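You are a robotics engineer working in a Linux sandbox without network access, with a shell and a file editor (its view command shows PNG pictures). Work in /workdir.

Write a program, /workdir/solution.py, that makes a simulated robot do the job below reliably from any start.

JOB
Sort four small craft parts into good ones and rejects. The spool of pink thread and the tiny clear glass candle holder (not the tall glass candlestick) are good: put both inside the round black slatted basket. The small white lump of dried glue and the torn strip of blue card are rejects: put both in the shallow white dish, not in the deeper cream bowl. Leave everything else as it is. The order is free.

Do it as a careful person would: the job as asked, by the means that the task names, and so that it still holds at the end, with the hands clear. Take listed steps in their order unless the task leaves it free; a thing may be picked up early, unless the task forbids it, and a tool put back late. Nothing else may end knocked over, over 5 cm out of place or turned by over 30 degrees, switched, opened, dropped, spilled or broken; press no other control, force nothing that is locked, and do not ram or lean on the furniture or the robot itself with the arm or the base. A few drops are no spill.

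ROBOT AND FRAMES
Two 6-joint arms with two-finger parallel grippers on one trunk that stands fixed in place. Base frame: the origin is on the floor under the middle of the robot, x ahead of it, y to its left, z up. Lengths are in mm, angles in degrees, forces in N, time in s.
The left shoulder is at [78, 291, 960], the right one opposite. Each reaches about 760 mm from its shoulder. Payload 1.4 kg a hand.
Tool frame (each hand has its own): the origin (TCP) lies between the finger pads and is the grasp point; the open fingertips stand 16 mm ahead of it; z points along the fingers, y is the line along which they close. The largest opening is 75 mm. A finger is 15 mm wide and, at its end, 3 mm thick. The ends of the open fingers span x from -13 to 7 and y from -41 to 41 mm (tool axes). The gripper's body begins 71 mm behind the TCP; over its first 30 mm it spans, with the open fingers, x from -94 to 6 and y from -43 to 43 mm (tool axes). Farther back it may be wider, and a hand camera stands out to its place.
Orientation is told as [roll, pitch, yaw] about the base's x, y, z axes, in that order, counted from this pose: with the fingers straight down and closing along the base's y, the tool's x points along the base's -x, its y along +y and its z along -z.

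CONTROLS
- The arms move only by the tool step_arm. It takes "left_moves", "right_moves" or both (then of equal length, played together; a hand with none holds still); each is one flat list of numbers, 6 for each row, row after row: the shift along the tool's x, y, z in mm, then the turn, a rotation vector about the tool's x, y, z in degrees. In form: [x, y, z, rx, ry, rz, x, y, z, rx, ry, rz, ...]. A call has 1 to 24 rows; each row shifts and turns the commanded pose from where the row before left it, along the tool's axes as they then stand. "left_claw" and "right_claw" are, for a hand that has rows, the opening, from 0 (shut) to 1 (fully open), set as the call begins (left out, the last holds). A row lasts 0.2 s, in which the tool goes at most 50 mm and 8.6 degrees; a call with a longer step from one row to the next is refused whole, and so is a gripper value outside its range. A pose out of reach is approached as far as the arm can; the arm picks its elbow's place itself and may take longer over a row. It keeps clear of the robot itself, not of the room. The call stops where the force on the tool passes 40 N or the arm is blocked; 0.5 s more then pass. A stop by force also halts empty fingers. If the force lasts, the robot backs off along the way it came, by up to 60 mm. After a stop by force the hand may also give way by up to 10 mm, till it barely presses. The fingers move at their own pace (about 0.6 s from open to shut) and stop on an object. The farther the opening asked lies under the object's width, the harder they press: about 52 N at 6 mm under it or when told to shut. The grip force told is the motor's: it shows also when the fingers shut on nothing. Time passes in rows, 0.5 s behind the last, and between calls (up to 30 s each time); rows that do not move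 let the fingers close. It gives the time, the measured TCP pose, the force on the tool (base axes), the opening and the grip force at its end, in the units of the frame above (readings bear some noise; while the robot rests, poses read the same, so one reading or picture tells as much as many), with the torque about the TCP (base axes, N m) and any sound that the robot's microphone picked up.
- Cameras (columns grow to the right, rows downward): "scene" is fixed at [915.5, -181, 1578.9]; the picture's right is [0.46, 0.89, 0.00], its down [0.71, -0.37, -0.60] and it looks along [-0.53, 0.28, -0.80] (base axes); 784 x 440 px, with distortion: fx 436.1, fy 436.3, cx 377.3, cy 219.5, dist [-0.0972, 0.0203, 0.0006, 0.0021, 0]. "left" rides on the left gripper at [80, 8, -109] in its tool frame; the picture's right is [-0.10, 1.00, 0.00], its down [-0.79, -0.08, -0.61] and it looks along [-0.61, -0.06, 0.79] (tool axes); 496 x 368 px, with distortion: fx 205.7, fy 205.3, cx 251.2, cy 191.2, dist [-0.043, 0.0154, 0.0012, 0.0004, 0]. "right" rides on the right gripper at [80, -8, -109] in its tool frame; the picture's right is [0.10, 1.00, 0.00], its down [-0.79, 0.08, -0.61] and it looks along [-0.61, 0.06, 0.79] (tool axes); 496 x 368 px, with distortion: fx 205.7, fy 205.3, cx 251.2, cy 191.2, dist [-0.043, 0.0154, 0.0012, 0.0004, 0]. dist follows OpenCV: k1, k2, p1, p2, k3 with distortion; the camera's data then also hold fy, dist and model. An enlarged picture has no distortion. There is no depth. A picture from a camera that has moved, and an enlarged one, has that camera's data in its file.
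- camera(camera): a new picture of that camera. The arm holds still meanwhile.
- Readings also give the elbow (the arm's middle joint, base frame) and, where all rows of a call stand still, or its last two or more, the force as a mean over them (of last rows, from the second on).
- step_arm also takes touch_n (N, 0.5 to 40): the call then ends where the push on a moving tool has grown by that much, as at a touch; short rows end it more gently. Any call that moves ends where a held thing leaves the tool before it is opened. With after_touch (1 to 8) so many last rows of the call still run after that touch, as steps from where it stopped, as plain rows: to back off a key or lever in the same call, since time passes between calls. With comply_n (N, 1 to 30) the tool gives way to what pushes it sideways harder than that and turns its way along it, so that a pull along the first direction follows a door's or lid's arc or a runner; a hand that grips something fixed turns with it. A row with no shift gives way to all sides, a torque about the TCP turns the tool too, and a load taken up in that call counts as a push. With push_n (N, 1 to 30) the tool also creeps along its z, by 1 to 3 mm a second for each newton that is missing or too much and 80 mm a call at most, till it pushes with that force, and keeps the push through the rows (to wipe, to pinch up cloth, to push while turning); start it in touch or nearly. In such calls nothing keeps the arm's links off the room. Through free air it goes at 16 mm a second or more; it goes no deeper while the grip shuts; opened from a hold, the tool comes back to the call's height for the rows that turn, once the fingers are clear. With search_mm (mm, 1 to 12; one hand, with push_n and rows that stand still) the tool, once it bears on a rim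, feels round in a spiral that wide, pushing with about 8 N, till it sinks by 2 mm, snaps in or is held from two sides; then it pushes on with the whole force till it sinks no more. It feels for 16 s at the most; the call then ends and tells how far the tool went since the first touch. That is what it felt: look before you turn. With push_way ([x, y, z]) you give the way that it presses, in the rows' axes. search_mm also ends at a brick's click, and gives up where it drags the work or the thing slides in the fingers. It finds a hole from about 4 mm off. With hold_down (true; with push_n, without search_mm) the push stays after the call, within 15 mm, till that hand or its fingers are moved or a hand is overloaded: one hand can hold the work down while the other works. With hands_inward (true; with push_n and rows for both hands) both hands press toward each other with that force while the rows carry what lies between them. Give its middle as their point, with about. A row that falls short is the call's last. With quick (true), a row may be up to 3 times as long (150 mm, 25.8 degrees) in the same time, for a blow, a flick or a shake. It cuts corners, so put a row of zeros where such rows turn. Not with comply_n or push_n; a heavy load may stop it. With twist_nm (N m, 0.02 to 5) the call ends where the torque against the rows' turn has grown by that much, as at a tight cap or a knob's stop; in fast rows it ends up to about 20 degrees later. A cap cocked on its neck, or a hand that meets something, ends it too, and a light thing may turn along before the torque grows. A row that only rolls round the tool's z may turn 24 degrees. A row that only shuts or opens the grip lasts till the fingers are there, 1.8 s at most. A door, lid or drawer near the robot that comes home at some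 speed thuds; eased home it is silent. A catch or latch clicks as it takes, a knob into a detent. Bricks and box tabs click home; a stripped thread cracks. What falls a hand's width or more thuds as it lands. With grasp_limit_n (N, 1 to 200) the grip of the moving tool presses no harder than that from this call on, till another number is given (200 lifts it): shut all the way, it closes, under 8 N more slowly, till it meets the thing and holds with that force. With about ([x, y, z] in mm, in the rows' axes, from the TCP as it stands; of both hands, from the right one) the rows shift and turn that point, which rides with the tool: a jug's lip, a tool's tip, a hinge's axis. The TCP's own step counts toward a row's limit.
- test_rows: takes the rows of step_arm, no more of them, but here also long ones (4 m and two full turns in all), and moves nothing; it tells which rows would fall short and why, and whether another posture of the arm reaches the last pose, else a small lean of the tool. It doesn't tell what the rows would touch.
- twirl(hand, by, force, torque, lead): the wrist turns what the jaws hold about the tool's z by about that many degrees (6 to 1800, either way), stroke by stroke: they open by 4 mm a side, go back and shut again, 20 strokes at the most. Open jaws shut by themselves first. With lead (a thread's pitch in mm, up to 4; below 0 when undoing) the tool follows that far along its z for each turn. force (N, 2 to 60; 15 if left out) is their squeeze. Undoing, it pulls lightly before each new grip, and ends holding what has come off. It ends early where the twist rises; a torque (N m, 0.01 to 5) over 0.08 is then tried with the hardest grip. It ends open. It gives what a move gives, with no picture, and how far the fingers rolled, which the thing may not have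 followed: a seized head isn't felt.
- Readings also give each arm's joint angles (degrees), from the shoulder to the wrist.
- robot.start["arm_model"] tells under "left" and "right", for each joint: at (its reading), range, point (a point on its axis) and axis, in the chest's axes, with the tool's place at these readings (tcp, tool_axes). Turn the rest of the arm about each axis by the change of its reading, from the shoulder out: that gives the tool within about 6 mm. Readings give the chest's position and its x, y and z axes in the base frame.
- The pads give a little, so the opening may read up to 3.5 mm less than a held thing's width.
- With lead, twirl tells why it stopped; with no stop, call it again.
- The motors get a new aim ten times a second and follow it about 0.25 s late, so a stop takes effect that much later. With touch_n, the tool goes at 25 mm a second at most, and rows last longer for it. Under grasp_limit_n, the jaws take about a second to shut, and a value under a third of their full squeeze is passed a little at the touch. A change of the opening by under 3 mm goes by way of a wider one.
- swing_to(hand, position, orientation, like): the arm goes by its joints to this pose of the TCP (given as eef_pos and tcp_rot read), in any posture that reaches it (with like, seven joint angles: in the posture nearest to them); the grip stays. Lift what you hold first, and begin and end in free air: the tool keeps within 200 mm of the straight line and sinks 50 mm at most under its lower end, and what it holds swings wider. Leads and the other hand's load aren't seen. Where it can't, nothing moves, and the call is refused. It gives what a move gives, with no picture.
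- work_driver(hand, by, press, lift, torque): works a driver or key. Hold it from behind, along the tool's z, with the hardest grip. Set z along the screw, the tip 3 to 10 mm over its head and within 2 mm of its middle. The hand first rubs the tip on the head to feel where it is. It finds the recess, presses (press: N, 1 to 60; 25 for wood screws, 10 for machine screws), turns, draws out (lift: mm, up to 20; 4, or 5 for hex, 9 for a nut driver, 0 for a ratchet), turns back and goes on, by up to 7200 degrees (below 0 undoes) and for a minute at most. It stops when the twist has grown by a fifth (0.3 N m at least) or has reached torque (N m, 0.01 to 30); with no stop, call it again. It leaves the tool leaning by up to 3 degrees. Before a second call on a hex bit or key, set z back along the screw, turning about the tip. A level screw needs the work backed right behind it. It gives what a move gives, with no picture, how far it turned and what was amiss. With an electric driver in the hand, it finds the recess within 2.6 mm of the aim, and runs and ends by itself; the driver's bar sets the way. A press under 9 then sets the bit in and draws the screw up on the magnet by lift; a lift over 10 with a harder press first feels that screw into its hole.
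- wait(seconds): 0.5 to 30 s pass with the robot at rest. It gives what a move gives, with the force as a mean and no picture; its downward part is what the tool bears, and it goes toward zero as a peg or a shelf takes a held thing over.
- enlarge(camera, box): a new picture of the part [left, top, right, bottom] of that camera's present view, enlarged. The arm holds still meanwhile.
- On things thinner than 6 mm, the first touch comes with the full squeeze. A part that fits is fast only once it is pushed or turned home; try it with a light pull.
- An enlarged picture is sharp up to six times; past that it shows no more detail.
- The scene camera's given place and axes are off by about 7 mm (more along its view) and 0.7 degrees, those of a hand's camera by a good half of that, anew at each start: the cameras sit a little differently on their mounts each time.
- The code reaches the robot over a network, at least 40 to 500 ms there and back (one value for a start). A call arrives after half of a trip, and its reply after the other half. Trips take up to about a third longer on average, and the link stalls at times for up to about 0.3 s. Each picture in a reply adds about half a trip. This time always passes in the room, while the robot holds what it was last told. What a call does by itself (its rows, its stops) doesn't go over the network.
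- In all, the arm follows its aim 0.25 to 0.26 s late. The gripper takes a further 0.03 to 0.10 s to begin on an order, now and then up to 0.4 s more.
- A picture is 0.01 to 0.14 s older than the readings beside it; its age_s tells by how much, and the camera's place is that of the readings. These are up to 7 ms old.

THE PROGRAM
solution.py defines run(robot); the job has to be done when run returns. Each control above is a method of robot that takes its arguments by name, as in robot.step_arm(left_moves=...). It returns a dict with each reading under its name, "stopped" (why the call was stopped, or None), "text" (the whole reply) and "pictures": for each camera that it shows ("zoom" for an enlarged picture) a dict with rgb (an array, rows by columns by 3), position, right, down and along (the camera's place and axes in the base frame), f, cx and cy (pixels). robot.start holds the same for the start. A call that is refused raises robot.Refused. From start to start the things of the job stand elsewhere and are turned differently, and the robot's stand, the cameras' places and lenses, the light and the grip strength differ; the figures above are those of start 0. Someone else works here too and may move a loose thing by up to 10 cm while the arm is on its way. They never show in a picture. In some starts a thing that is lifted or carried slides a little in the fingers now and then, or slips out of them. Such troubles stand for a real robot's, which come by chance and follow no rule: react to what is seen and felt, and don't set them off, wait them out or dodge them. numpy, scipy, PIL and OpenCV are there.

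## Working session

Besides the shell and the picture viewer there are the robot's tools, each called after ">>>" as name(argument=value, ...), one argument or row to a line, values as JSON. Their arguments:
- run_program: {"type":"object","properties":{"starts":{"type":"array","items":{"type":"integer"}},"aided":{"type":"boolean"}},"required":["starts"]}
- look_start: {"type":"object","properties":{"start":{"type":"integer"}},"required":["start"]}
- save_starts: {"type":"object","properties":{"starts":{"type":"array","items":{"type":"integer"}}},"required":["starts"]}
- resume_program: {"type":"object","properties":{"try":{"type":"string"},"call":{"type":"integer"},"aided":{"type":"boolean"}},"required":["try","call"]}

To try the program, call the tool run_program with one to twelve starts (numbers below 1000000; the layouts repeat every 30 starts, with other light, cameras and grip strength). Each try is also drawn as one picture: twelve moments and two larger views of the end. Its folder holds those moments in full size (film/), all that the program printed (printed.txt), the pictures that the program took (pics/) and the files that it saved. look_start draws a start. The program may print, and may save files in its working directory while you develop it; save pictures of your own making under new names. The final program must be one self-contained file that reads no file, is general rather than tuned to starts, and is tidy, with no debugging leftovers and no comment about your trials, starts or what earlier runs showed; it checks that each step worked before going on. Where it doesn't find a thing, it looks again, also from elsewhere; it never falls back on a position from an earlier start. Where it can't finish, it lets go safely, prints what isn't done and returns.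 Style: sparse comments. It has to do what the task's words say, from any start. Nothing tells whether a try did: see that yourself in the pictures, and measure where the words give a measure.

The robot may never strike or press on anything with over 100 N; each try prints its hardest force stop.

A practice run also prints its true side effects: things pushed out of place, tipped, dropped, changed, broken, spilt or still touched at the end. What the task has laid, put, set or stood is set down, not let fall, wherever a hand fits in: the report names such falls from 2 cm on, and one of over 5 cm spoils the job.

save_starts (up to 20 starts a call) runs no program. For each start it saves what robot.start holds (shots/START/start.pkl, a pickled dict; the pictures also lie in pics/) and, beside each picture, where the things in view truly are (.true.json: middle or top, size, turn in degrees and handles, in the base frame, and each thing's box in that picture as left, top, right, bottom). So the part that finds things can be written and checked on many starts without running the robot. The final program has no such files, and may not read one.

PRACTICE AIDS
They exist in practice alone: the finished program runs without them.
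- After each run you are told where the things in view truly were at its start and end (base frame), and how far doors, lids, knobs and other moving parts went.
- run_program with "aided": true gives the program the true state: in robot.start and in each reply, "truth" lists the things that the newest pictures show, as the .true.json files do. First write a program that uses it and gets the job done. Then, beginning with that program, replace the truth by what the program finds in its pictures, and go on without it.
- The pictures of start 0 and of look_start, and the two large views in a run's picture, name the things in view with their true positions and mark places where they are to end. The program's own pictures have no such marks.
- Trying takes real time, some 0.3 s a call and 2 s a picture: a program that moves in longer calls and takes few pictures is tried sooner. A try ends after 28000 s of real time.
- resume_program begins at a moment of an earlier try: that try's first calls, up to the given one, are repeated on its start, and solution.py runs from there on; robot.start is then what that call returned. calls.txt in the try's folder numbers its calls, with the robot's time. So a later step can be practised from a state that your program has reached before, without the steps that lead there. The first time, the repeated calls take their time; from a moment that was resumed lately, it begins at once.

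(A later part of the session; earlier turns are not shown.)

View /workdir/o087.png

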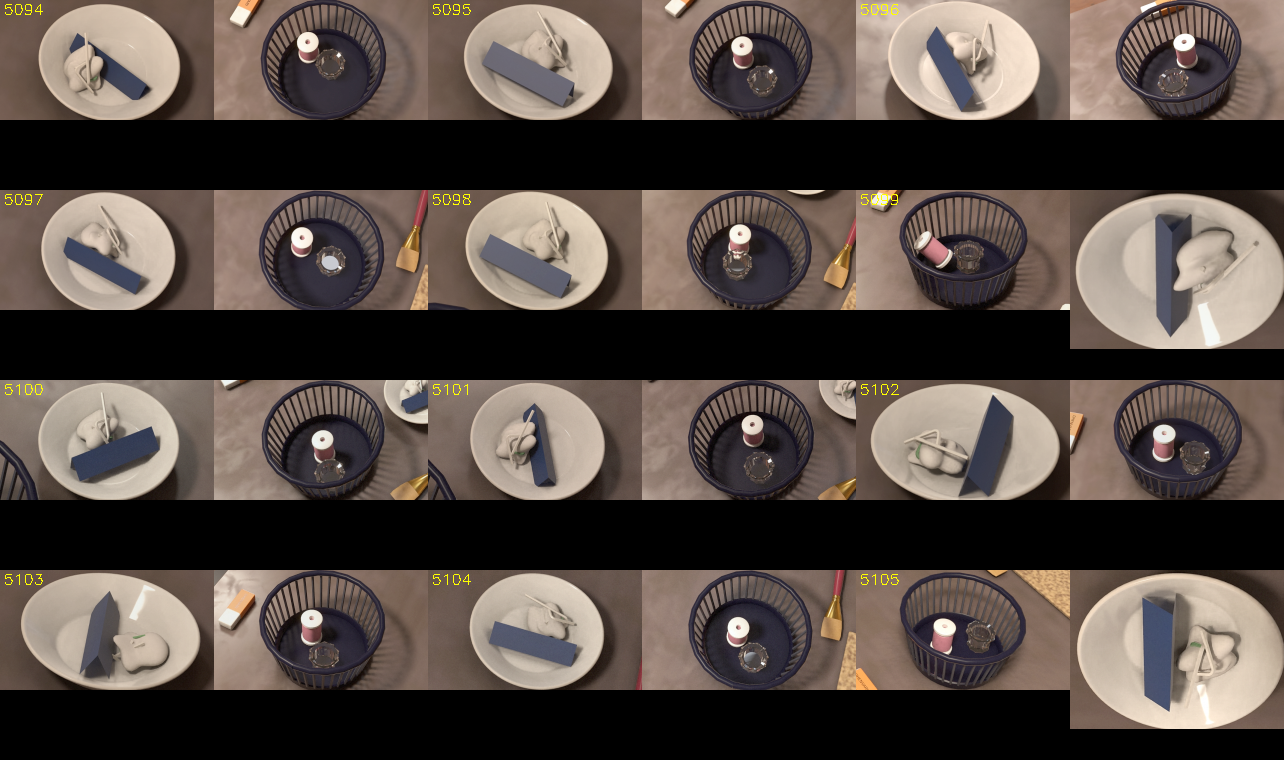

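View /workdir/o088.png

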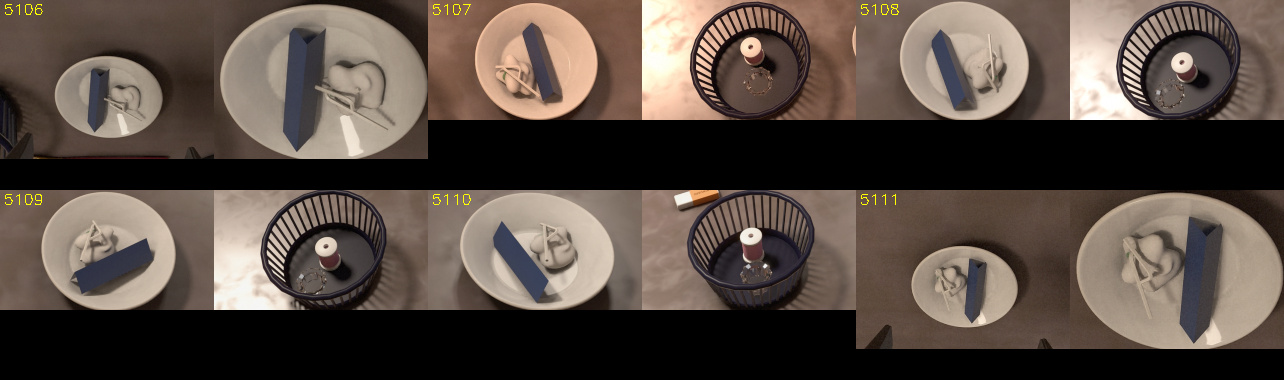

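View /workdir/runs/088_start5111/film.png

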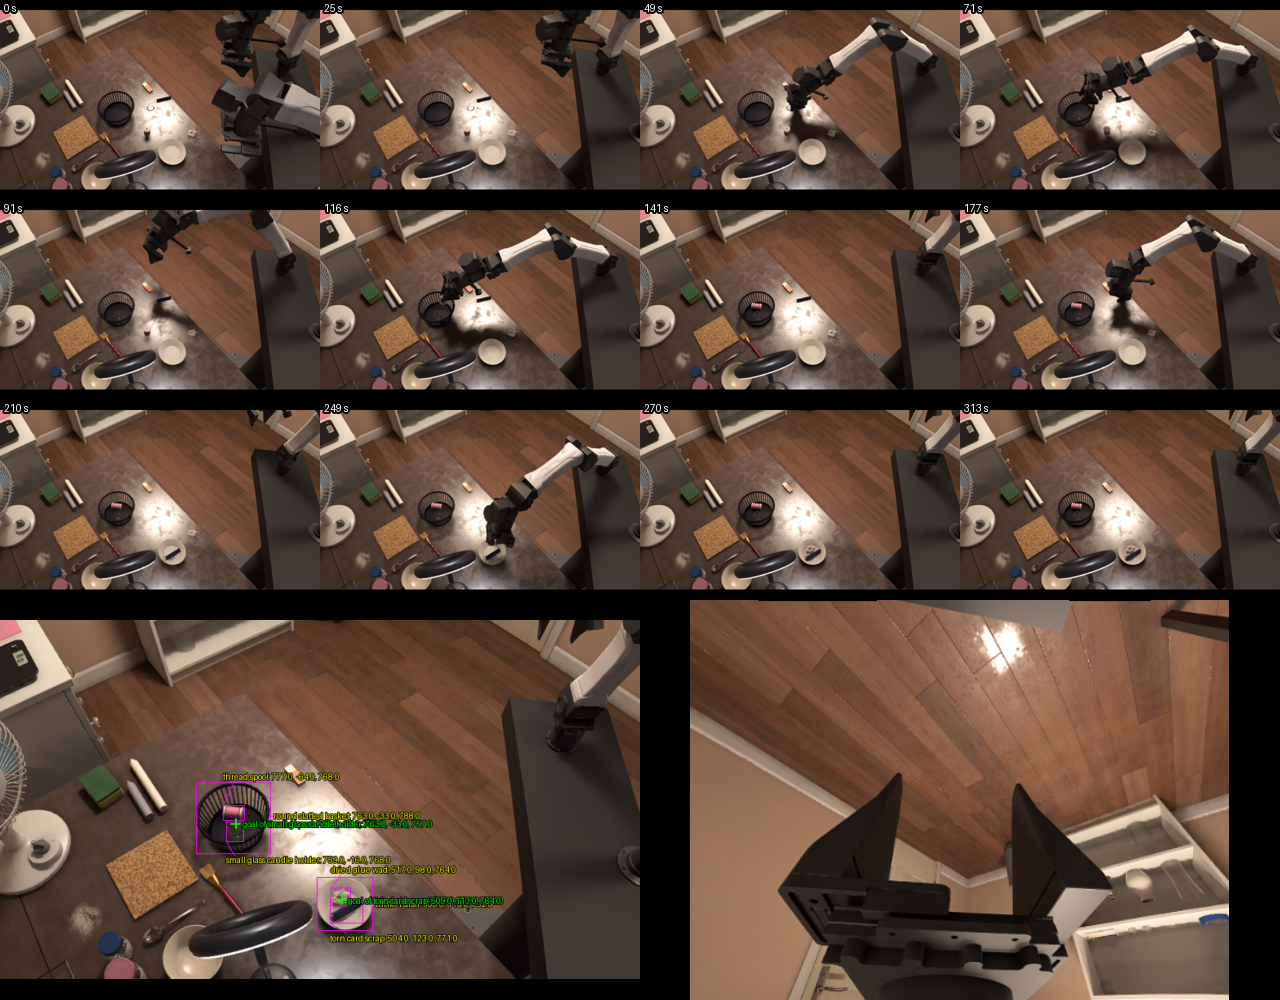

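View /workdir/runs/088_start5106/film.png

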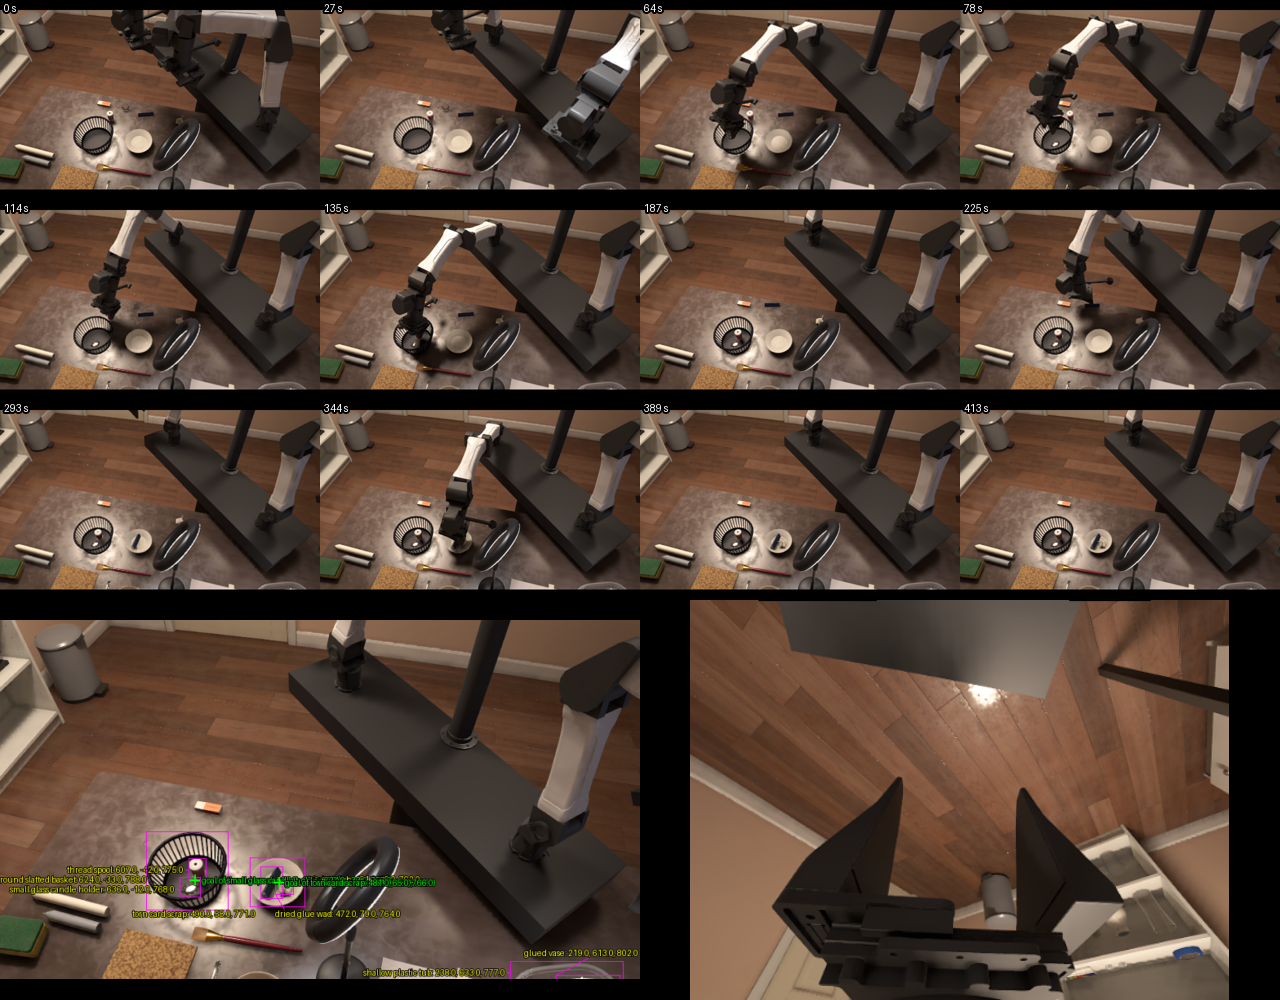

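```bash
cd /workdir && ls runs/088_start5111 runs/088_start5111/pics | head -120; cut -c1-200 runs/088_start5111/calls.txt | head -200
```

```text
runs/088_start5111:
calls.txt
film
film.png
pics
printed.txt
solution.py

runs/088_start5111/pics:
000_left.json
000_left.png
000_right.json
000_right.png
000_scene.json
000_scene.png
001_scene.json
001_scene.png
002_zoom.json
002_zoom.png
003_zoom.json
003_zoom.png
004_zoom.json
004_zoom.png
006_zoom.json
006_zoom.png
007_zoom.json
007_zoom.png
009_zoom.json
009_zoom.png
013_scene.json
013_scene.png
014_zoom.json
014_zoom.png
015_zoom.json
015_zoom.png
016_zoom.json
016_zoom.png
017_zoom.json
017_zoom.png
018_zoom.json
018_zoom.png
019_zoom.json
019_zoom.png
021_right.json
021_right.png
024_right.json
024_right.png
026_right.json
026_right.png
027_zoom.json
027_zoom.png
031_right.json
031_right.png
032_zoom.json
032_zoom.png
042_right.json
042_right.png
046_scene.json
046_scene.png
050_scene.json
050_scene.png
061_scene.json
061_scene.png
062_zoom.json
062_zoom.png
066_right.json
066_right.png
067_zoom.json
067_zoom.png
071_right.json
071_right.png
072_zoom.json
072_zoom.png
081_right.json
081_right.png
085_scene.json
085_scene.png
090_scene.json
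090_scene.png
100_scene.json
100_scene.png
101_zoom.json
101_zoom.png
104_right.json
104_right.png
105_zoom.json
105_zoom.png
109_right.json
109_right.png
110_zoom.json
110_zoom.png
136_right.json
136_right.png
141_scene.json
141_scene.png
145_scene.json
145_scene.png
153_scene.json
153_scene.png
156_right.json
156_right.png
157_zoom.json
157_zoom.png
160_right.json
160_right.png
161_zoom.json
161_zoom.png
164_right.json
164_right.png
165_zoom.json
165_zoom.png
176_right.json
176_right.png
182_scene.json
182_scene.png
184_scene.json
184_scene.png
192_scene.json
192_scene.png
195_right.json
1 0.2 s camera
2 1.2 s enlarge
3 4.3 s enlarge
4 7.0 s enlarge
5 10.1 s enlarge
6 13.2 s enlarge
7 16.4 s enlarge
8 24.7 s step_arm
9 26.9 s step_arm
10 26.9 s camera
11 27.7 s enlarge
12 27.9 s enlarge
13 28.1 s enlarge
14 28.2 s enlarge
15 28.4 s enlarge
16 28.6 s enlarge
17 31.7 s step_arm
18 31.8 s camera
19 35.9 s step_arm
20 36.0 s camera
21 38.7 s step_arm
22 38.8 s camera
23 39.1 s enlarge
24 40.2 s step_arm
25 42.0 s step_arm
26 42.1 s camera
27 42.4 s enlarge
28 43.7 s step_arm
29 44.9 s step_arm
30 45.7 s step_arm
31 49.3 s step_arm
32 52.9 s step_arm
33 53.7 s step_arm
34 57.1 s step_arm
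35 57.2 s camera
36 58.4 s step_arm
37 59.6 s step_arm
38 61.0 s step_arm
39 61.0 s camera
40 62.6 s step_arm
41 63.6 s step_arm
42 64.5 s step_arm
43 64.6 s camera
44 67.2 s step_arm
45 68.6 s step_arm
46 71.2 s step_arm
47 72.6 s step_arm
48 77.8 s step_arm
49 83.2 s step_arm
50 84.4 s step_arm
51 84.5 s camera
52 85.1 s enlarge
53 90.7 s step_arm
54 92.9 s step_arm
55 93.0 s camera
56 93.3 s enlarge
57 95.3 s step_arm
58 96.9 s step_arm
59 97.0 s camera
60 97.2 s enlarge
61 98.8 s step_arm
62 99.8 s step_arm
63 103.6 s step_arm
64 107.5 s step_arm
65 108.3 s step_arm
66 112.0 s step_arm
67 112.1 s camera
68 113.2 s step_arm
69 114.3 s step_arm
70 115.5 s step_arm
71 115.6 s camera
72 117.3 s step_arm
73 118.4 s step_arm
74 119.4 s step_arm
75 120.2 s step_arm
76 120.3 s camera
77 122.8 s step_arm
78 124.2 s step_arm
79 127.3 s step_arm
80 129.6 s step_arm
81 134.8 s step_arm
82 140.2 s step_arm
83 141.2 s step_arm
84 141.3 s camera
85 141.9 s enlarge
86 147.6 s step_arm
87 148.6 s step_arm
88 148.7 s camera
89 148.9 s enlarge
90 152.0 s step_arm
91 153.6 s step_arm
92 153.7 s camera
93 153.9 s enlarge
94 155.3 s step_arm
95 156.5 s step_arm
96 157.3 s step_arm
97 158.3 s step_arm
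98 159.9 s step_arm
99 160.7 s step_arm
100 161.7 s step_arm
101 162.5 s step_arm
102 163.5 s step_arm
103 164.5 s step_arm
104 165.5 s step_arm
105 166.5 s step_arm
106 170.0 s step_arm
107 171.5 s step_arm
108 172.3 s step_arm
109 173.3 s step_arm
110 175.1 s step_arm
111 177.1 s step_arm
112 181.7 s step_arm
113 182.5 s step_arm
114 187.0 s step_arm
115 187.1 s camera
116 188.1 s step_arm
117 189.1 s step_arm
118 190.3 s step_arm
119 191.1 s step_arm
120 191.2 s camera
121 192.5 s step_arm
122 193.7 s step_arm
123 194.5 s step_arm
124 194.6 s camera
125 196.5 s step_arm
126 198.7 s step_arm
127 200.1 s step_arm
128 204.5 s step_arm
129 209.9 s step_arm
130 211.9 s step_arm
131 212.0 s camera
132 217.9 s step_arm
133 219.9 s step_arm
134 220.0 s camera
135 220.4 s enlarge
136 223.6 s step_arm
137 223.7 s camera
138 224.0 s enlarge
139 225.9 s step_arm
140 227.8 s step_arm
141 227.9 s camera
142 228.1 s enlarge
143 229.9 s step_arm
144 230.9 s step_arm
145 231.9 s step_arm
146 232.9 s step_arm
147 236.2 s step_arm
148 239.0 s step_arm
149 243.6 s step_arm
150 244.4 s step_arm
151 246.5 s step_arm
152 246.6 s camera
153 247.7 s step_arm
154 248.9 s step_arm
155 250.0 s step_arm
156 251.2 s step_arm
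157 251.3 s camera
158 253.1 s step_arm
159 253.2 s camera
160 254.9 s step_arm
161 257.1 s step_arm
162 258.9 s step_arm
163 263.1 s step_arm
164 268.6 s step_arm
165 270.4 s step_arm
166 270.4 s camera
167 276.4 s step_arm
168 278.4 s step_arm
169 278.4 s camera
170 280.7 s enlarge
171 284.6 s step_arm
172 290.0 s step_arm
173 291.8 s step_arm
174 291.9 s camera
175 292.5 s enlarge
176 292.7 s enlarge
177 298.3 s step_arm
178 300.3 s step_arm
179 300.4 s camera
180 300.7 s enlarge
181 302.2 s step_arm
182 302.3 s camera
183 302.6 s enlarge
184 306.1 s step_arm
185 311.5 s step_arm
186 313.3 s step_arm
```

```bash
cd /workdir && ls runs/088_start5111/film src && wc -l src/* && grep -n "^def \|^class \|^    def " solution.py
```

```text
runs/088_start5111/film:
00_0s.png
01_25s.png
02_49s.png
03_71s.png
04_91s.png
05_116s.png
06_141s.png
07_177s.png
08_210s.png
09_249s.png
10_270s.png
11_313s.png

src:
a_geometry.py
b_arm.py
c_view.py
d_find.py
d_parts.py
e_plan.py
f_job.py
z_dev.py
  183 src/a_geometry.py
  176 src/b_arm.py
  235 src/c_view.py
   60 src/d_find.py
  165 src/d_parts.py
  195 src/e_plan.py
  483 src/f_job.py
  148 src/z_dev.py
 1645 total
53:def turn(degrees):
57:def rotvec(matrix):
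61:def attitude(heading, tilt, lean=0.0):
67:def level(degrees):
72:def bearing(v):
76:def wrap(angle, period=360):
80:def norm(v):
84:def ramp(values, low, high):
88:def grid(*axes):
92:def alike(a, b):
96:def carried(p, R, points):
100:def revolve(profile, n=24):
104:def lay(spool):
127:class Thing:
128:    def __init__(self, kind, xy, yaw=0.0, lying=False, floor=0.0, score=1.0):
134:    def points(self, body=None):
137:    def holds(self, other):
140:    def surface(self, points):
145:    def distance(self, points):
160:def finger_points(gap, side):
170:def body_points(gap):
174:def hand_points(gap):
181:def clearance(points, obstacles):
186:class Arm:
189:    def __init__(self, robot, side):
196:    def reading(self):
200:    def pose(self):
205:    def gap(self):
208:    def as_read(self, p, R):
211:    def offset(self, thing):
215:    def joints(self, p, R):
232:    def forward(self, q):
240:    def reaches(self, p, R, slack=3.0, bent=0.0):
249:    def above(self, p, R, height):
261:    def line(start, end, pace):
267:    def arc(self, start, end, pace):
273:    def step(self, poses, **options):
284:    def play(self, path, **options):
290:    def commanded(self):
293:    def move(self, p, R, pace=20, **options):
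296:    def steer(self, p, R, pace=8):
306:    def descend(self, p, R, heights, slack=9):
320:    def land(self):
331:    def ease(self, top, widest=0.0):
339:    def squeeze(self, gap, widest, force):
346:    def grip(self, gap, rows=1, **options):
349:    def rest(self):
352:    def tucked(self, swing=None):
356:    def park(self):
362:def sample(image, uv):
370:def blur(image, sigma):
374:def disc(radius):
379:class View:
382:    def __init__(self, picture, gains=1.0):
395:    def moved(self, pivot, twist, shift):
400:    def enlarged(self, picture):
408:    def patch(self, at, size, along=None):
423:    def ray(self, uv):
426:    def ground(self, uv, z):
431:    def depth(self, points):
434:    def overlooks(self, spots):
439:    def project(self, points):
449:    def mask(self, *bodies):
458:    def without(self, bodies, margin):
465:    def outline(self, points, spacing):
480:    def relief(self, kind, distance):
488:def edge_points(relief, clear, uv, normals, reach, least):
499:def jacobian(function, x):
504:def align(outlines, place, spread, clear, least=0.12):
551:def fit_mount(view, p, R):
557:    def place(x, _, points):
560:    def finger(side):
574:def fit_containers(view, pivot, containers, spread):
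576:    def camera(x):
579:    def slide(x, i):
582:    def place(x, i, points):
585:    def curve(i):
597:def peaks(spots, score, count, apart):
607:def find_edge(view):
618:def white_balance(view, spots):
628:def find_container(view, kind, spots):
657:def channels(patch):
661:def glitter(image, usable):
671:def cues(patch):
691:def around(mask, near, far):
696:def pattern(patch, part):
698:    def mask(*bodies):
701:    def contrast(weight, sign, inside, near=0.5, far=6):
725:def fit_part(view, guess, turns, lying=False):
734:    def mean(image, mask):
747:def match_part(view, guess, handled=False):
758:def find_parts(view, kind, spots, handled=False):
770:def overhang(view, dish):
784:def find_inside(view, kind, container):
795:    def beside(other):
822:def cheapest(cost, penalty):
836:def crowding(p, R, gap, obstacles, wanted):
844:def plan_grasp(arm, part, obstacles, goal, failed=(), last=None):
883:    def penalty(i):
893:def plan_stroke(arm, start, shifts, obstacles):
903:    def penalty(i):
912:def plan_shove(arm, part, obstacles, goal):
916:    def frees(way):
927:def plan_sweep(arm, dish, side, obstacles):
934:def plan_fetch(arm, card, inward, obstacles):
941:def plan_hook(arm, held, upright, basket, obstacles):
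958:def plan_release(arm, held, upright, gap, goal, obstacles, blocked, earlier=None):
1005:def route(arm, goal, body, obstacles, pace):
1017:class Job:
1018:    def __init__(self, robot):
1034:    def within(self, centre, radius):
1037:    def margin(self, part):
1040:    def obstacles(self, but=None):
1043:    def outline(self):
1047:    def covering(self, p, R):
1053:    def picture(self, camera):
1056:    def scene(self):
1059:    def enlarge(self, camera, view, points):
1066:    def look(self):
1092:    def follow(self, view, kinds=WALLS, slack=15):
1107:    def masked(self, view, kind):
1112:    def sight(self, view, kind, spots):
1116:    def note(self, parts):
1121:    def survey(self, kinds):
1136:    def travel(self, p, R):
1140:    def look_over(self, target):
1148:    def search(self, kind):
1157:    def spot(self, kind):
1174:    def approach(self, kind):
1196:    def holding(self):
1202:    def let_go(self, gap, height):
1210:    def straddle(self, kind, p, R):
1223:    def pinch(self):
1230:    def feel_card(self):
1244:    def lift(self, part):
1262:    def reach_in(self, p, R):
1269:    def shove(self, kind):
1282:    def sweep(self, plan):
1292:    def pick(self, kind):
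1318:    def lower(self, p, R, lift, slack):
1324:    def settle(self, goal):
1333:    def draw_basket(self):
1354:    def hover(self, kind, gap, blocked):
1372:    def place(self, kind):
1395:    def put_back(self):
1402:    def withdraw(self):
1407:    def shows_in_goal(self, camera, view, kind):
1416:    def inspect(self, kinds):
1423:    def peer(self, kind):
1427:    def arrived(self, kind):
1438:    def account_for(self, kind):
1446:    def sort(self, kind):
1459:    def review(self):
1470:    def work(self):
1487:def run(robot):
```

```bash
cd /workdir && cat bb.sh; cat build.py; sed -n 1,80p solution.py
```

```text
python3 brief.py "$@" | sed -e 's/ over\( over\)*/ over*/g' -e 's/! not inside card none/!ni/g' -e 's/\( nudge#[0-9]*\)\( nudge#[0-9]*\)*/\1/g' -e 's/ tips [^!]* tilt [0-9]*//g' -e 's/ (array([^)]*), array([^)]*), array([^)]*))//' | cut -c1-700
import sys,glob
files=sorted(glob.glob('/workdir/src/*.py'))
if 'final' in sys.argv: files=[f for f in files if 'z_dev' not in f]
s=''.join(open(f).read() for f in files)
s+=''.join(open(f).read() for f in sys.argv[1:] if f.endswith('.py'))
open('/workdir/solution.py','w').write(s);compile(s,'s','exec');print(len(s.splitlines()),'lines')
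"""Sorts four craft parts: spool and candle holder into the basket, glue lump and card into the dish."""
import copy

import cv2
import numpy as np
from scipy.optimize import least_squares
from scipy.spatial.transform import Rotation

TABLE = 750.0
UP = np.array([0.0, 0.0, 1.0])
DOWN = np.diag([-1.0, 1.0, -1.0])

GOALS = {"glass": "basket", "spool": "basket", "card": "dish", "glue": "dish"}
LOW_PARTS = ("card", "glue")
SIGNS = {"glass": "busy", "spool": "pink", "card": "blue", "glue": "pale"}
LEAST_SCORE = {"glass": 0.52, "spool": 0.6, "card": 0.62, "glue": 0.69}
SHADED_SCORE = {"glass": 0.5, "spool": 0.4, "card": 0.4, "glue": 0.4}
LEAST_AREA = {"glass": 65, "spool": 130, "card": 300, "glue": 370}
OPENING = {"spool": 54, "glass": 56, "card": 42, "glue": 64}
SQUEEZE = {"spool": 18, "glass": 18, "card": 3, "glue": 14}
WIDTH = {"spool": (21, 46), "glass": (22, 38), "card": (6, 21), "glue": (26, 46)}
REACH = {"part": 780, "dish": 750, "basket": 850}
HIGH_LOOK, LOW_LOOK = 70, 34
SHOVE = 95

# Distance of the basket beyond which the load can't be lowered well into it, and how far it may be drawn closer.
BASKET_RANGE, DRAW = 783, 36

# Openings at which the fingers meet an upright card: high on its slopes, and at its feet.
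CARD_SLOPE, CARD_FOOT = 10.5, (15.5, 18.5)

# Least and greatest log ratio of red, green and blue to green on the brown table.
TINTS = ((0.14, 0, -0.18), (0.28, 0, -0.09))

# Places for the hand camera to search, as radius and bearing from the arm's base.
STATIONS = ((560, 35), (560, 15), (420, 15), (420, 37), (420, 59), (560, 55), (690, 30), (700, 12))

# Grip height on the part and its place ahead of the TCP, each for a near and a far goal.
GRIP_AT = {"spool": ((32, 40), (2, 4)), "glass": ((23, 28), (2, 7)),
           "card": ((5, 5), (11, 11)), "glue": ((5, 5), (10, 10))}

# Container walls as (radius, height) of foot and rim, and their half thickness.
WALLS = {"basket": ((59.5, 4.0), (77.0, 72.7), 3.3), "dish": ((32.0, 5.0), (54.0, 23.0), 1.0)}

UPPER_ARM, FOREARM, WRIST, HAND, HAND_OFFSET, SHOULDER_OFFSET = 264.0, 252.2, 73.8, 166.7, 44.0, 20.0
ELBOW_ZERO = 13.8
FULL_GAP = 75.0
CAMERA = np.array([80.0, -8.0, -109.0])
TRUNK_FRONT, TRUNK_TOP = 196.0, 880.0
SCALE = 1.5


def turn(degrees):
    return Rotation.from_rotvec(degrees, degrees=True).as_matrix()


def rotvec(matrix):
    return Rotation.from_matrix(matrix).as_rotvec(degrees=True)


def attitude(heading, tilt, lean=0.0):
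    """Tool axes with the fingers tilted from straight down toward the heading, and leant to its left."""
    angles = np.stack(np.broadcast_arrays(heading, lean, -np.asarray(tilt)), -1)
    return Rotation.from_euler("ZXY", angles, degrees=True).as_matrix() @ DOWN


def level(degrees):
    a = np.radians(degrees)
    return np.stack([np.cos(a), np.sin(a), 0 * a], -1)


def bearing(v):
    return np.degrees(np.arctan2(v[..., 1], v[..., 0]))


def wrap(angle, period=360):
    return (angle + period / 2) % period - period / 2


def norm(v):
```

```bash
cd /workdir && sed -n 186,360p solution.py
```

```text
class Arm:
    """One arm. Poses are given in the frame of the map; `shift` and `twist` lead there from the readings."""

    def __init__(self, robot, side):
        self.robot, self.side, self.state = robot, side, robot.start
        foot = robot.start["arm_model"][side]["point"][0]
        self.base = np.array(robot.start["chest position"]) + [foot[0], foot[1], 0]
        self.shift, self.twist = np.zeros(3), np.zeros(3)
        self.aim, self.dropped = self.reading(), False

    def reading(self):
        R = Rotation.from_euler("xyz", self.state[self.side + "_tcp_rot"], degrees=True).as_matrix()
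        return np.array(self.state[self.side + "_eef_pos"], float), R @ DOWN

    def pose(self):
        p, R = self.reading()
        return p + self.shift, turn(self.twist) @ R

    @property
    def gap(self):
        return self.state[self.side + "_finger_gap"]

    def as_read(self, p, R):
        return p - self.shift, turn(-self.twist) @ R

    def offset(self, thing):
        """The level way from the arm's base to the thing."""
        return (thing.at - self.shift - self.base) * [1, 1, 0]

    def joints(self, p, R):
        """Swing, shoulder, elbow bend, wrist tilt, yaw and roll for a pose as read, and the arm's stretch."""
        x, y, z = R[..., 0], R[..., 1], R[..., 2]
        w = p - HAND_OFFSET * x - HAND * z - self.base
        swing = bearing(w)
        out, left = level(swing), level(swing + 90)
        tilt = np.arctan2((z * out).sum(-1), -z[..., 2])
        yaw = np.arcsin(np.clip((z * left).sum(-1), -1, 1))
        back = -np.cos(tilt)[..., None] * out - np.sin(tilt)[..., None] * UP
        roll = np.arctan2((y * back).sum(-1), (x * back).sum(-1))
        r = norm(w[..., :2]) - SHOULDER_OFFSET - WRIST * np.sin(tilt)
        h = w[..., 2] + WRIST * np.cos(tilt)
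        stretch = np.hypot(r, h)
        bend = np.arccos(np.clip((stretch ** 2 - UPPER_ARM ** 2 - FOREARM ** 2) / (2 * UPPER_ARM * FOREARM), -1, 1))
        shoulder = np.arctan2(r, h) - np.arctan2(FOREARM * np.sin(bend), UPPER_ARM + FOREARM * np.cos(bend))
        return np.stack([swing, *np.degrees([shoulder, bend, tilt, yaw, roll])], -1), stretch

    def forward(self, q):
        swing, shoulder, bend, tilt, yaw, roll = q
        a, b, c = np.radians([shoulder, shoulder + bend, 180 - tilt])
        r = SHOULDER_OFFSET + UPPER_ARM * np.sin(a) + FOREARM * np.sin(b) + WRIST * np.sin(c)
        h = UPPER_ARM * np.cos(a) + FOREARM * np.cos(b) + WRIST * np.cos(c)
        R = Rotation.from_euler("ZYX", [swing, -tilt, yaw], degrees=True).as_matrix() @ turn(roll * UP) @ DOWN
        return self.base + r * level(swing) + h * UP + R @ [HAND_OFFSET, 0, HAND], R

    def reaches(self, p, R, slack=3.0, bent=0.0):
        p, R = self.as_read(p, R)
        q, stretch = self.joints(p, R)
        pitch = 180 - ELBOW_ZERO - q[..., 1] - q[..., 2] - q[..., 3]
        camera = p + R @ CAMERA
        off_trunk = np.maximum(camera[..., 0] - TRUNK_FRONT, camera[..., 2] - TRUNK_TOP) > 2 * slack
        return ((stretch < 515.5 - slack - bent) & (q[..., 2] < 150) & (np.abs(pitch) < 87 - slack)
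                & (np.abs(q[..., 4]) < 80) & (np.abs(q[..., 5]) < 117 - slack) & off_trunk)

    def above(self, p, R, height):
        """The pose so much higher, tilted outward as far as the reach demands."""
        p = p + height * UP
        axis = level(bearing(p - self.base) - 90)
        for extra in np.arange(0, 40, 1.5):
            if self.reaches(p, turn(extra * axis) @ R, bent=min(height / 5, 5)):
                return p, turn(extra * axis) @ R
        while not self.reaches(p, R) and norm((p - self.base)[:2]) > 300:
            p = p - 5 * level(bearing(p - self.base))
        return p, R

    @staticmethod
    def line(start, end, pace):
        (p0, R0), (p1, R1) = start, end
        w = rotvec(R1 @ R0.T)
        n = int(max(norm(p1 - p0) / pace, norm(w) / 6)) + 1
        return [(p0 + (p1 - p0) * t, turn(w * t) @ R0) for t in np.arange(1, n + 1) / n]

    def arc(self, start, end, pace):
        q0, q1 = (self.joints(*self.as_read(*pose))[0] for pose in (start, end))
        n = int(1.3 * len(self.line(start, end, pace))) + 1
        poses = [self.forward(q0 + (q1 - q0) * t) for t in np.arange(1, n + 1) / n]
        return [(p + self.shift, turn(self.twist) @ R) for p, R in poses]

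    def step(self, poses, **options):
        """One call through the poses as read; false where it ended early."""
        rows = []
        for (p0, R0), (p1, R1) in zip([self.aim] + poses, poses):
            rows += [*(R0.T @ (p1 - p0)), *rotvec(R0.T @ R1)]
        self.state = self.robot.step_arm(**{self.side + "_moves": [float(v) for v in rows]}, **options)
        self.dropped |= "left the tool" in self.state["text"]
        ended = bool(self.state["stopped"]) or "out of reach" in self.state["text"]
        self.aim = self.reading() if ended or norm(poses[-1][0] - self.reading()[0]) > 35 else poses[-1]
        return not ended

    def play(self, path, **options):
        poses = [self.aim]
        for pose in path:
            poses += self.line(poses[-1], self.as_read(*pose), 45)
        return all(self.step(poses[i:i + 24], **options) for i in range(1, len(poses), 24))

    def commanded(self):
        return self.aim[0] + self.shift, turn(self.twist) @ self.aim[1]

    def move(self, p, R, pace=20, **options):
        return self.play(self.line(self.commanded(), (p, R), pace), **options)

    def steer(self, p, R, pace=8):
        """Moves to the pose, allowing for the way the soft joints trail their command at present."""
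        now, aim = self.pose(), self.commanded()
        lag, twist = aim[0] - now[0], rotvec(aim[1] @ now[1].T)
        target = p + lag * min(1, 22 / (norm(lag) + 1e-6)), turn(twist * min(1, 2 / (norm(twist) + 1e-6))) @ R
        for _ in range(20):
            if not self.reaches(*target, slack=0):
                target = target[0] - level(bearing(p - self.base)), target[1]
        return self.move(*target, pace=pace)

    def descend(self, p, R, heights, slack=9):
        """Comes down to the pose in stages; false if the hand is held up by more than the slack."""
        for height in heights:
            stage, tolerance = self.above(p, R, height), 2 if height == heights[-1] else 7
            for _ in range(2):
                if not self.steer(*stage):
                    return False
                miss = self.pose()[0] - stage[0]
                if max(norm(miss[:2]), miss[2]) < tolerance:
                    break
            if miss[2] > slack:
                return False
        return True

    def land(self):
        """Lowers the fingertips until the table stops them; gives how much higher it is than mapped."""
        p, R = self.commanded()
        for depth in range(4, 33, 4):
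            before = self.pose()[0][2]
            self.move(p - depth * UP, R, pace=4)
            now = self.pose()[0][2]
            if before - now < 1.5 and now - (p[2] - depth) > 7:
                break
        return carried(*self.pose(), hand_points(self.gap))[:, 2].min() - TABLE - 1

    def ease(self, top, widest=0.0):
        """Raises the hand gently to that height, or only as far as the fingers need to close to that opening."""
        for _ in range(9):
            if self.gap > widest and self.pose()[0][2] < top:
                p, R = self.commanded()
                self.move(p + 3.5 * UP, R, pace=2)
        self.rest()

    def squeeze(self, gap, widest, force):
        """Closes the fingers, easing them up while the table or its edge holds them wider; true if it did."""
        self.grip(gap, 7, grasp_limit_n=force)
        if held_back := self.gap > widest:
            self.ease(self.pose()[0][2] + 3.5, widest)
        return held_back

    def grip(self, gap, rows=1, **options):
        self.step([self.aim] * rows, **{self.side + "_claw": float(np.clip(gap / FULL_GAP, 0, 1))}, **options)

    def rest(self):
        self.step([self.aim])

    def tucked(self, swing=None):
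        swing = self.joints(*self.reading())[0][0] if swing is None else swing
        return self.base + 195 * level(swing) + 35 * UP, attitude(swing, 5)

    def park(self):
        """Folds the arm and swings it out to the side, clear of the table and of the scene camera's view."""
        folded, aside = self.tucked(), self.tucked(85 * np.sign(self.base[1]))
        self.play(self.arc(self.commanded(), folded, 35) + self.arc(folded, aside, 35))
```

```bash
cd /workdir && sed -n 820,1016p solution.py
```

```text
def cheapest(cost, penalty):
    """The candidate with the least sum of both; the dear penalty is worked out only as far as needed."""
    best, least = None, np.inf
    order = np.argsort(cost)
    for start in range(0, len(order), 200):
        batch = order[start:start + 200]
        if cost[batch[0]] >= least:
            break
        total = cost[batch] + penalty(batch)
        if total.min() < least:
            best, least = batch[total.argmin()], total.min()
    return best


def crowding(p, R, gap, obstacles, wanted):
    """Penalty for a hand that comes down to these poses with less room than wanted."""
    points = carried(p, R, hand_points(gap))
    room = np.min([clearance(points + lift * UP, obstacles) for lift in (0, 25)], axis=0)
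    room = np.minimum(room, points[:, hand_points(gap)[:, 2] < -50, 2].min(1) - TABLE - 12)
    return np.where(room < 0.3 * wanted, np.inf, 25 * np.maximum(1 - room / wanted, 0) ** 2)


def plan_grasp(arm, part, obstacles, goal, failed=(), last=None):
    """Pose and opening with which to take the part, leaning as far as the reach to its goal calls for.

    It shuns the attitudes that have failed, and keeps to the last pose where it can. A card that is hemmed in or
    leans on a rim is taken near its free end.
    """
    outward = bearing(part.at - arm.base)
    remote, distance = ramp(norm(arm.offset(part)), 700, 714), norm((goal.at - arm.base)[:2])
    far, shallow = ramp(distance, 590, 680), max(ramp(distance, 650, 690) * (len(failed) < 3), remote)
    gaps = OPENING[part.kind] - np.array([0, 10])
    height, ahead = (np.interp(shallow, [0, 1], v) for v in GRIP_AT["glue" if part.lying else part.kind])
    if goal.kind == "dish" or part.lying:
        freedom, ends = 50 if part.kind == "glue" else 30, [0, -23, 23] if part.kind == "card" else [0]
        skew, flip, tilt, lean, gap, end = grid(np.linspace(-1, 1, 11), [0, 180], np.arange(0, 51, 5),
                                                np.arange(-30, 31, 5), gaps, ends)
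        heading, at = part.yaw + flip + freedom * skew, part.at + end[:, None] * level(part.yaw)
        cost = 4 * np.abs(skew) + 11 * skew ** 2 + 0.9 * np.abs(lean) + 0.15 * np.abs(tilt - 12 - 13 * far)
        cost += np.abs(end)
    else:
        swings, tilts, leans = np.arange(-100, 101, 10), np.arange(0, 61, 5), np.arange(-20, 21, 10)
        if remote:
            swings, tilts, leans = np.arange(-40, 41, 5), np.arange(45, 59), np.arange(-20, 21, 5)
        swing, tilt, lean, gap, extra = grid(swings, tilts, leans, gaps, [0, 5])
        heading, ahead, at = outward + swing, ahead + extra[:, None], part.at
        cost = 0.6 * np.abs(lean) + 0.25 * np.abs(tilt - 22 - 23 * far) + 2 * extra
    cost += 0.04 * np.abs(wrap(heading - outward)) + 0.4 * (gaps[0] - gap)
    R = attitude(heading, tilt, lean)
    if last is not None:
        cost += np.clip(norm(rotvec(R @ last[1].T)) - 3, 0, 10)
    cost += sum(5 * (norm(rotvec(R @ other.T)) < 14) for other in failed)
    p = at + height * UP - ahead * R[..., 2]
    x_up, y_up, z_up = R[:, 2].T
    lowest = p[:, 2] + 16 * z_up + np.minimum(7 * x_up, -5 * x_up) - (gap / 2 + 3) * np.abs(y_up)
    rise = np.maximum(part.at[2] + 1 - lowest, 0)
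    p[:, 2] += rise
    cost[~arm.reaches(p, R, slack=1) | (rise > 8)] = np.inf
    cost += 8 * ~arm.reaches(p, R, slack=5)
    swept = np.vstack([finger_points(g, side) for g in np.arange(WIDTH[part.kind][0], gaps[0], 9) for side in (-1, 1)])

    def penalty(i):
        wide, slim = (crowding(p[i], R[i], g, obstacles, 11) for g in gaps)
        aligned = carried(part.at, turn(heading[i, None] * UP), part.shape)  # as the closing fingers turn it
        total = np.where(gap[i] == gaps[0], wide, slim) + 2 * np.maximum(6 - clearance(aligned, obstacles), 0)
        return np.where(clearance(carried(p[i], R[i], swept), obstacles) < 2, np.inf, total)

    best = cheapest(cost, penalty)
    return None if best is None else (p[best], R[best], gap[best])


def plan_stroke(arm, start, shifts, obstacles):
    """Pose and shift with which the shut fingertips go from one of the starts along the shift that belongs to it."""
    way, side, tilt, lean = grid(range(len(start)), np.arange(-180, 180, 15), np.arange(0, 56, 5),
                                 np.arange(-30, 31, 10))
    shift = shifts[way.astype(int)]
    R = attitude(bearing(shift) + side, tilt, lean)
    p = start[way.astype(int)] - 16 * R[..., 2]
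    cost = 0.1 * tilt + 0.2 * np.abs(lean) + 0.2 * np.abs(np.abs(side) - 90) + 0.3 * norm(p + shift - arm.base)
    cost[~(arm.reaches(p, R) & arm.reaches(p + shift, R))] = np.inf

    def penalty(i):
        stroke = np.hstack([carried(p[i] + s * shift[i], R[i], hand_points(0)) for s in np.linspace(0, 1, 7)])
        room = clearance(stroke, obstacles)
        return np.where(room < -8, np.inf, crowding(p[i], R[i], 0, obstacles, 11) + 0.5 * np.maximum(8 - room, 0) ** 2)

    best = cheapest(cost, penalty)
    return None if best is None else (p[best], R[best], shift[best])


def plan_shove(arm, part, obstacles, goal):
    """The stroke over the table that slides a hemmed-in part to where it can be gripped."""
    behind = part.shape[:, 0].max() + 15

    def frees(way):
        track = part.at + np.arange(-behind, SHOVE, 5)[:, None] * way
        if any(norm(track - o.at).min() < WALLS[o.kind][1][0] - 9 for o in obstacles if o.kind in WALLS):
            return False
        ends = (Thing(part.kind, part.at + (SHOVE - lag) * way, part.yaw, part.lying) for lag in (25, 40))
        return all(clearance(end.points(), obstacles) > -7 and plan_grasp(arm, end, obstacles, goal) for end in ends)

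    ways = np.array(list(filter(frees, level(part.yaw + np.arange(0, 360, 180 if part.kind == "card" else 30)))))
    return plan_stroke(arm, part.at - behind * ways + 5 * UP, SHOVE * ways, obstacles) if len(ways) else None


def plan_sweep(arm, dish, side, obstacles):
    """The stroke just over the rim of the dish that brings in what lies on it at that bearing."""
    rim, top = WALLS["dish"][1]
    ways = level(side)[None]
    return plan_stroke(arm, dish.at + (rim + 40) * ways + (top + 10) * UP, -64 * ways, obstacles)


def plan_fetch(arm, card, inward, obstacles):
    """The stroke that pushes the card broadside on, away from the edge of the table."""
    ways = level(card.yaw + 90)[None]
    ways *= np.sign(ways @ inward)
    return plan_stroke(arm, card.at - 26 * ways + 9 * UP, 52 * ways, obstacles)


def plan_hook(arm, held, upright, basket, obstacles):
    """The pose in which the lower edge of the held points hangs behind the near rim of the basket."""
    rim, top = WALLS["basket"][1]
    outward = bearing(basket.at - arm.base)
    tilt, swing, side, inside = grid(np.arange(10, 37, 2), *[np.arange(-20, 21, 10)] * 2, [13, 16, 19])
    R = turn((outward + swing - bearing(upright[:, 1]) + 90)[:, None] * UP) @ upright
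    R = turn(tilt[:, None] * level(outward - 90)) @ R
    points = held @ np.swapaxes(R, -1, -2)
    heel = points[np.arange(len(R)), points[..., 2].argmin(1)]
    p = basket.at - (rim - inside)[:, None] * level(outward + side) + (top - 15) * UP - heel
    cost = tilt - 1.5 * inside + 0.1 * np.abs(swing) + 0.4 * np.abs(side)
    cost[~arm.reaches(p, R, slack=2)] = np.inf
    best = cheapest(cost, lambda i: sum(crowding(p[i] - back * level(outward), R[i], arm.gap, others, 9)
                                        for back, others in ((0, obstacles + [basket]), (DRAW, obstacles))))
    return None if best is None else (p[best], R[best])


def plan_release(arm, held, upright, gap, goal, obstacles, blocked, earlier=None):
    """The pose that sets the held points down in the container as low and as upright as the reach allows.

    It shuns the blocked spots. Also gives the search's parameters; handed in as `earlier`, they are only refined.
    """
    outward = bearing(goal.at - arm.base)
    facing = bearing(upright[:, 1]) - 90
    rng = np.random.default_rng(0)
    middle, scales = ([-10, 0, 0, 5, 10], (1.0, 0.4, 0.15)) if earlier is None else (earlier, (0.12,))
    sorted_parts = [thing for thing in obstacles if thing is not goal and goal.holds(thing)]
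    others = [thing for thing in obstacles if thing not in sorted_parts]
    fingers = np.vstack([finger_points(gap, -1), finger_points(gap, 1)])
    aside = 0 if sorted_parts else 12
    off_wall, apart = (9, 14) if goal.kind == "basket" else (6, 6)
    resting = goal.surface(goal.at) + (held @ upright[2]).mean() - (held @ upright[2]).min()
    plan = None
    for scale in scales:
        x = middle + scale * rng.normal(size=(6000, 5)) * [22, 22, 45, 14, 16]
        x[0], x[:, 4] = middle, np.maximum(x[:, 4], 0)
        out, left, swing, tilt, lift = x.T
        R = turn(tilt[:, None] * level(outward - 90)) @ turn((outward + swing - facing)[:, None] * UP) @ upright
        spot = goal.at + out[:, None] * level(outward) + left[:, None] * level(outward + 90)
        p = spot - (R @ held.mean(0))
        points = carried(p, R, held)
        rise = (goal.surface(points) - points[..., 2]).max(1) + lift
        p, points = p + rise[:, None] * UP, points + rise[:, None, None] * UP
        fall = points[..., 2].mean(1) - resting
        sideways = np.abs(((spot - goal.at) * R[..., 1]).sum(1))
        cost = fall + 2 * np.maximum(fall - 35, 0) + 0.25 * np.abs(tilt) + 0.04 * np.abs(swing)
        cost += 0.8 * np.maximum(aside - sideways, 0) + 0.05 * np.hypot(out, left)
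        cost += 0.4 * np.maximum(2 * aside - np.hypot(out, left), 0) * (goal.kind == "basket")
        cost += sum(0.7 * np.maximum(25 - norm((spot - other)[:, :2]), 0) for other in blocked)
        rim = WALLS[goal.kind][1][0] - norm((points - goal.at)[..., :2]).max(1)
        cost += 0.2 * np.maximum(14 - rim, 0) ** 2
        cost[~arm.reaches(p, R, slack=2) | (rim < 7)] = np.inf

        def penalty(i):
            inside = np.concatenate([points[i], carried(p[i], R[i], fingers)], axis=1)
            beside = np.clip(1 - clearance(inside, sorted_parts) / apart, 0, 2)
            return crowding(p[i], R[i], gap, others, off_wall) + 1.3 * apart * beside ** 2

        best = cheapest(cost, penalty)
        if best is not None:
            middle, plan = x[best], (p[best], R[best], x[best])
    return plan


def route(arm, goal, body, obstacles, pace):
    """A path to the pose that keeps the given points of the hand over everything on the way."""
    path = [arm.commanded()] + arm.arc(arm.commanded(), goal, pace)
    points = carried(np.array([p for p, _ in path]), np.array([R for _, R in path]), body)
    lifts = np.maximum(TABLE + 60 - points[..., 2].min(1), 0)
    for _ in range(15):
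        lifts += 8 * (clearance(points + lifts[:, None, None] * UP, obstacles) < 28)
    steps = np.arange(len(path))
    lifts = (lifts - 0.5 * pace * np.maximum(np.abs(steps[:, None] - steps) - 1, 0)).max(1)
    return [arm.above(p, R, lift) for (p, R), lift in zip(path, lifts)] + [goal]
```

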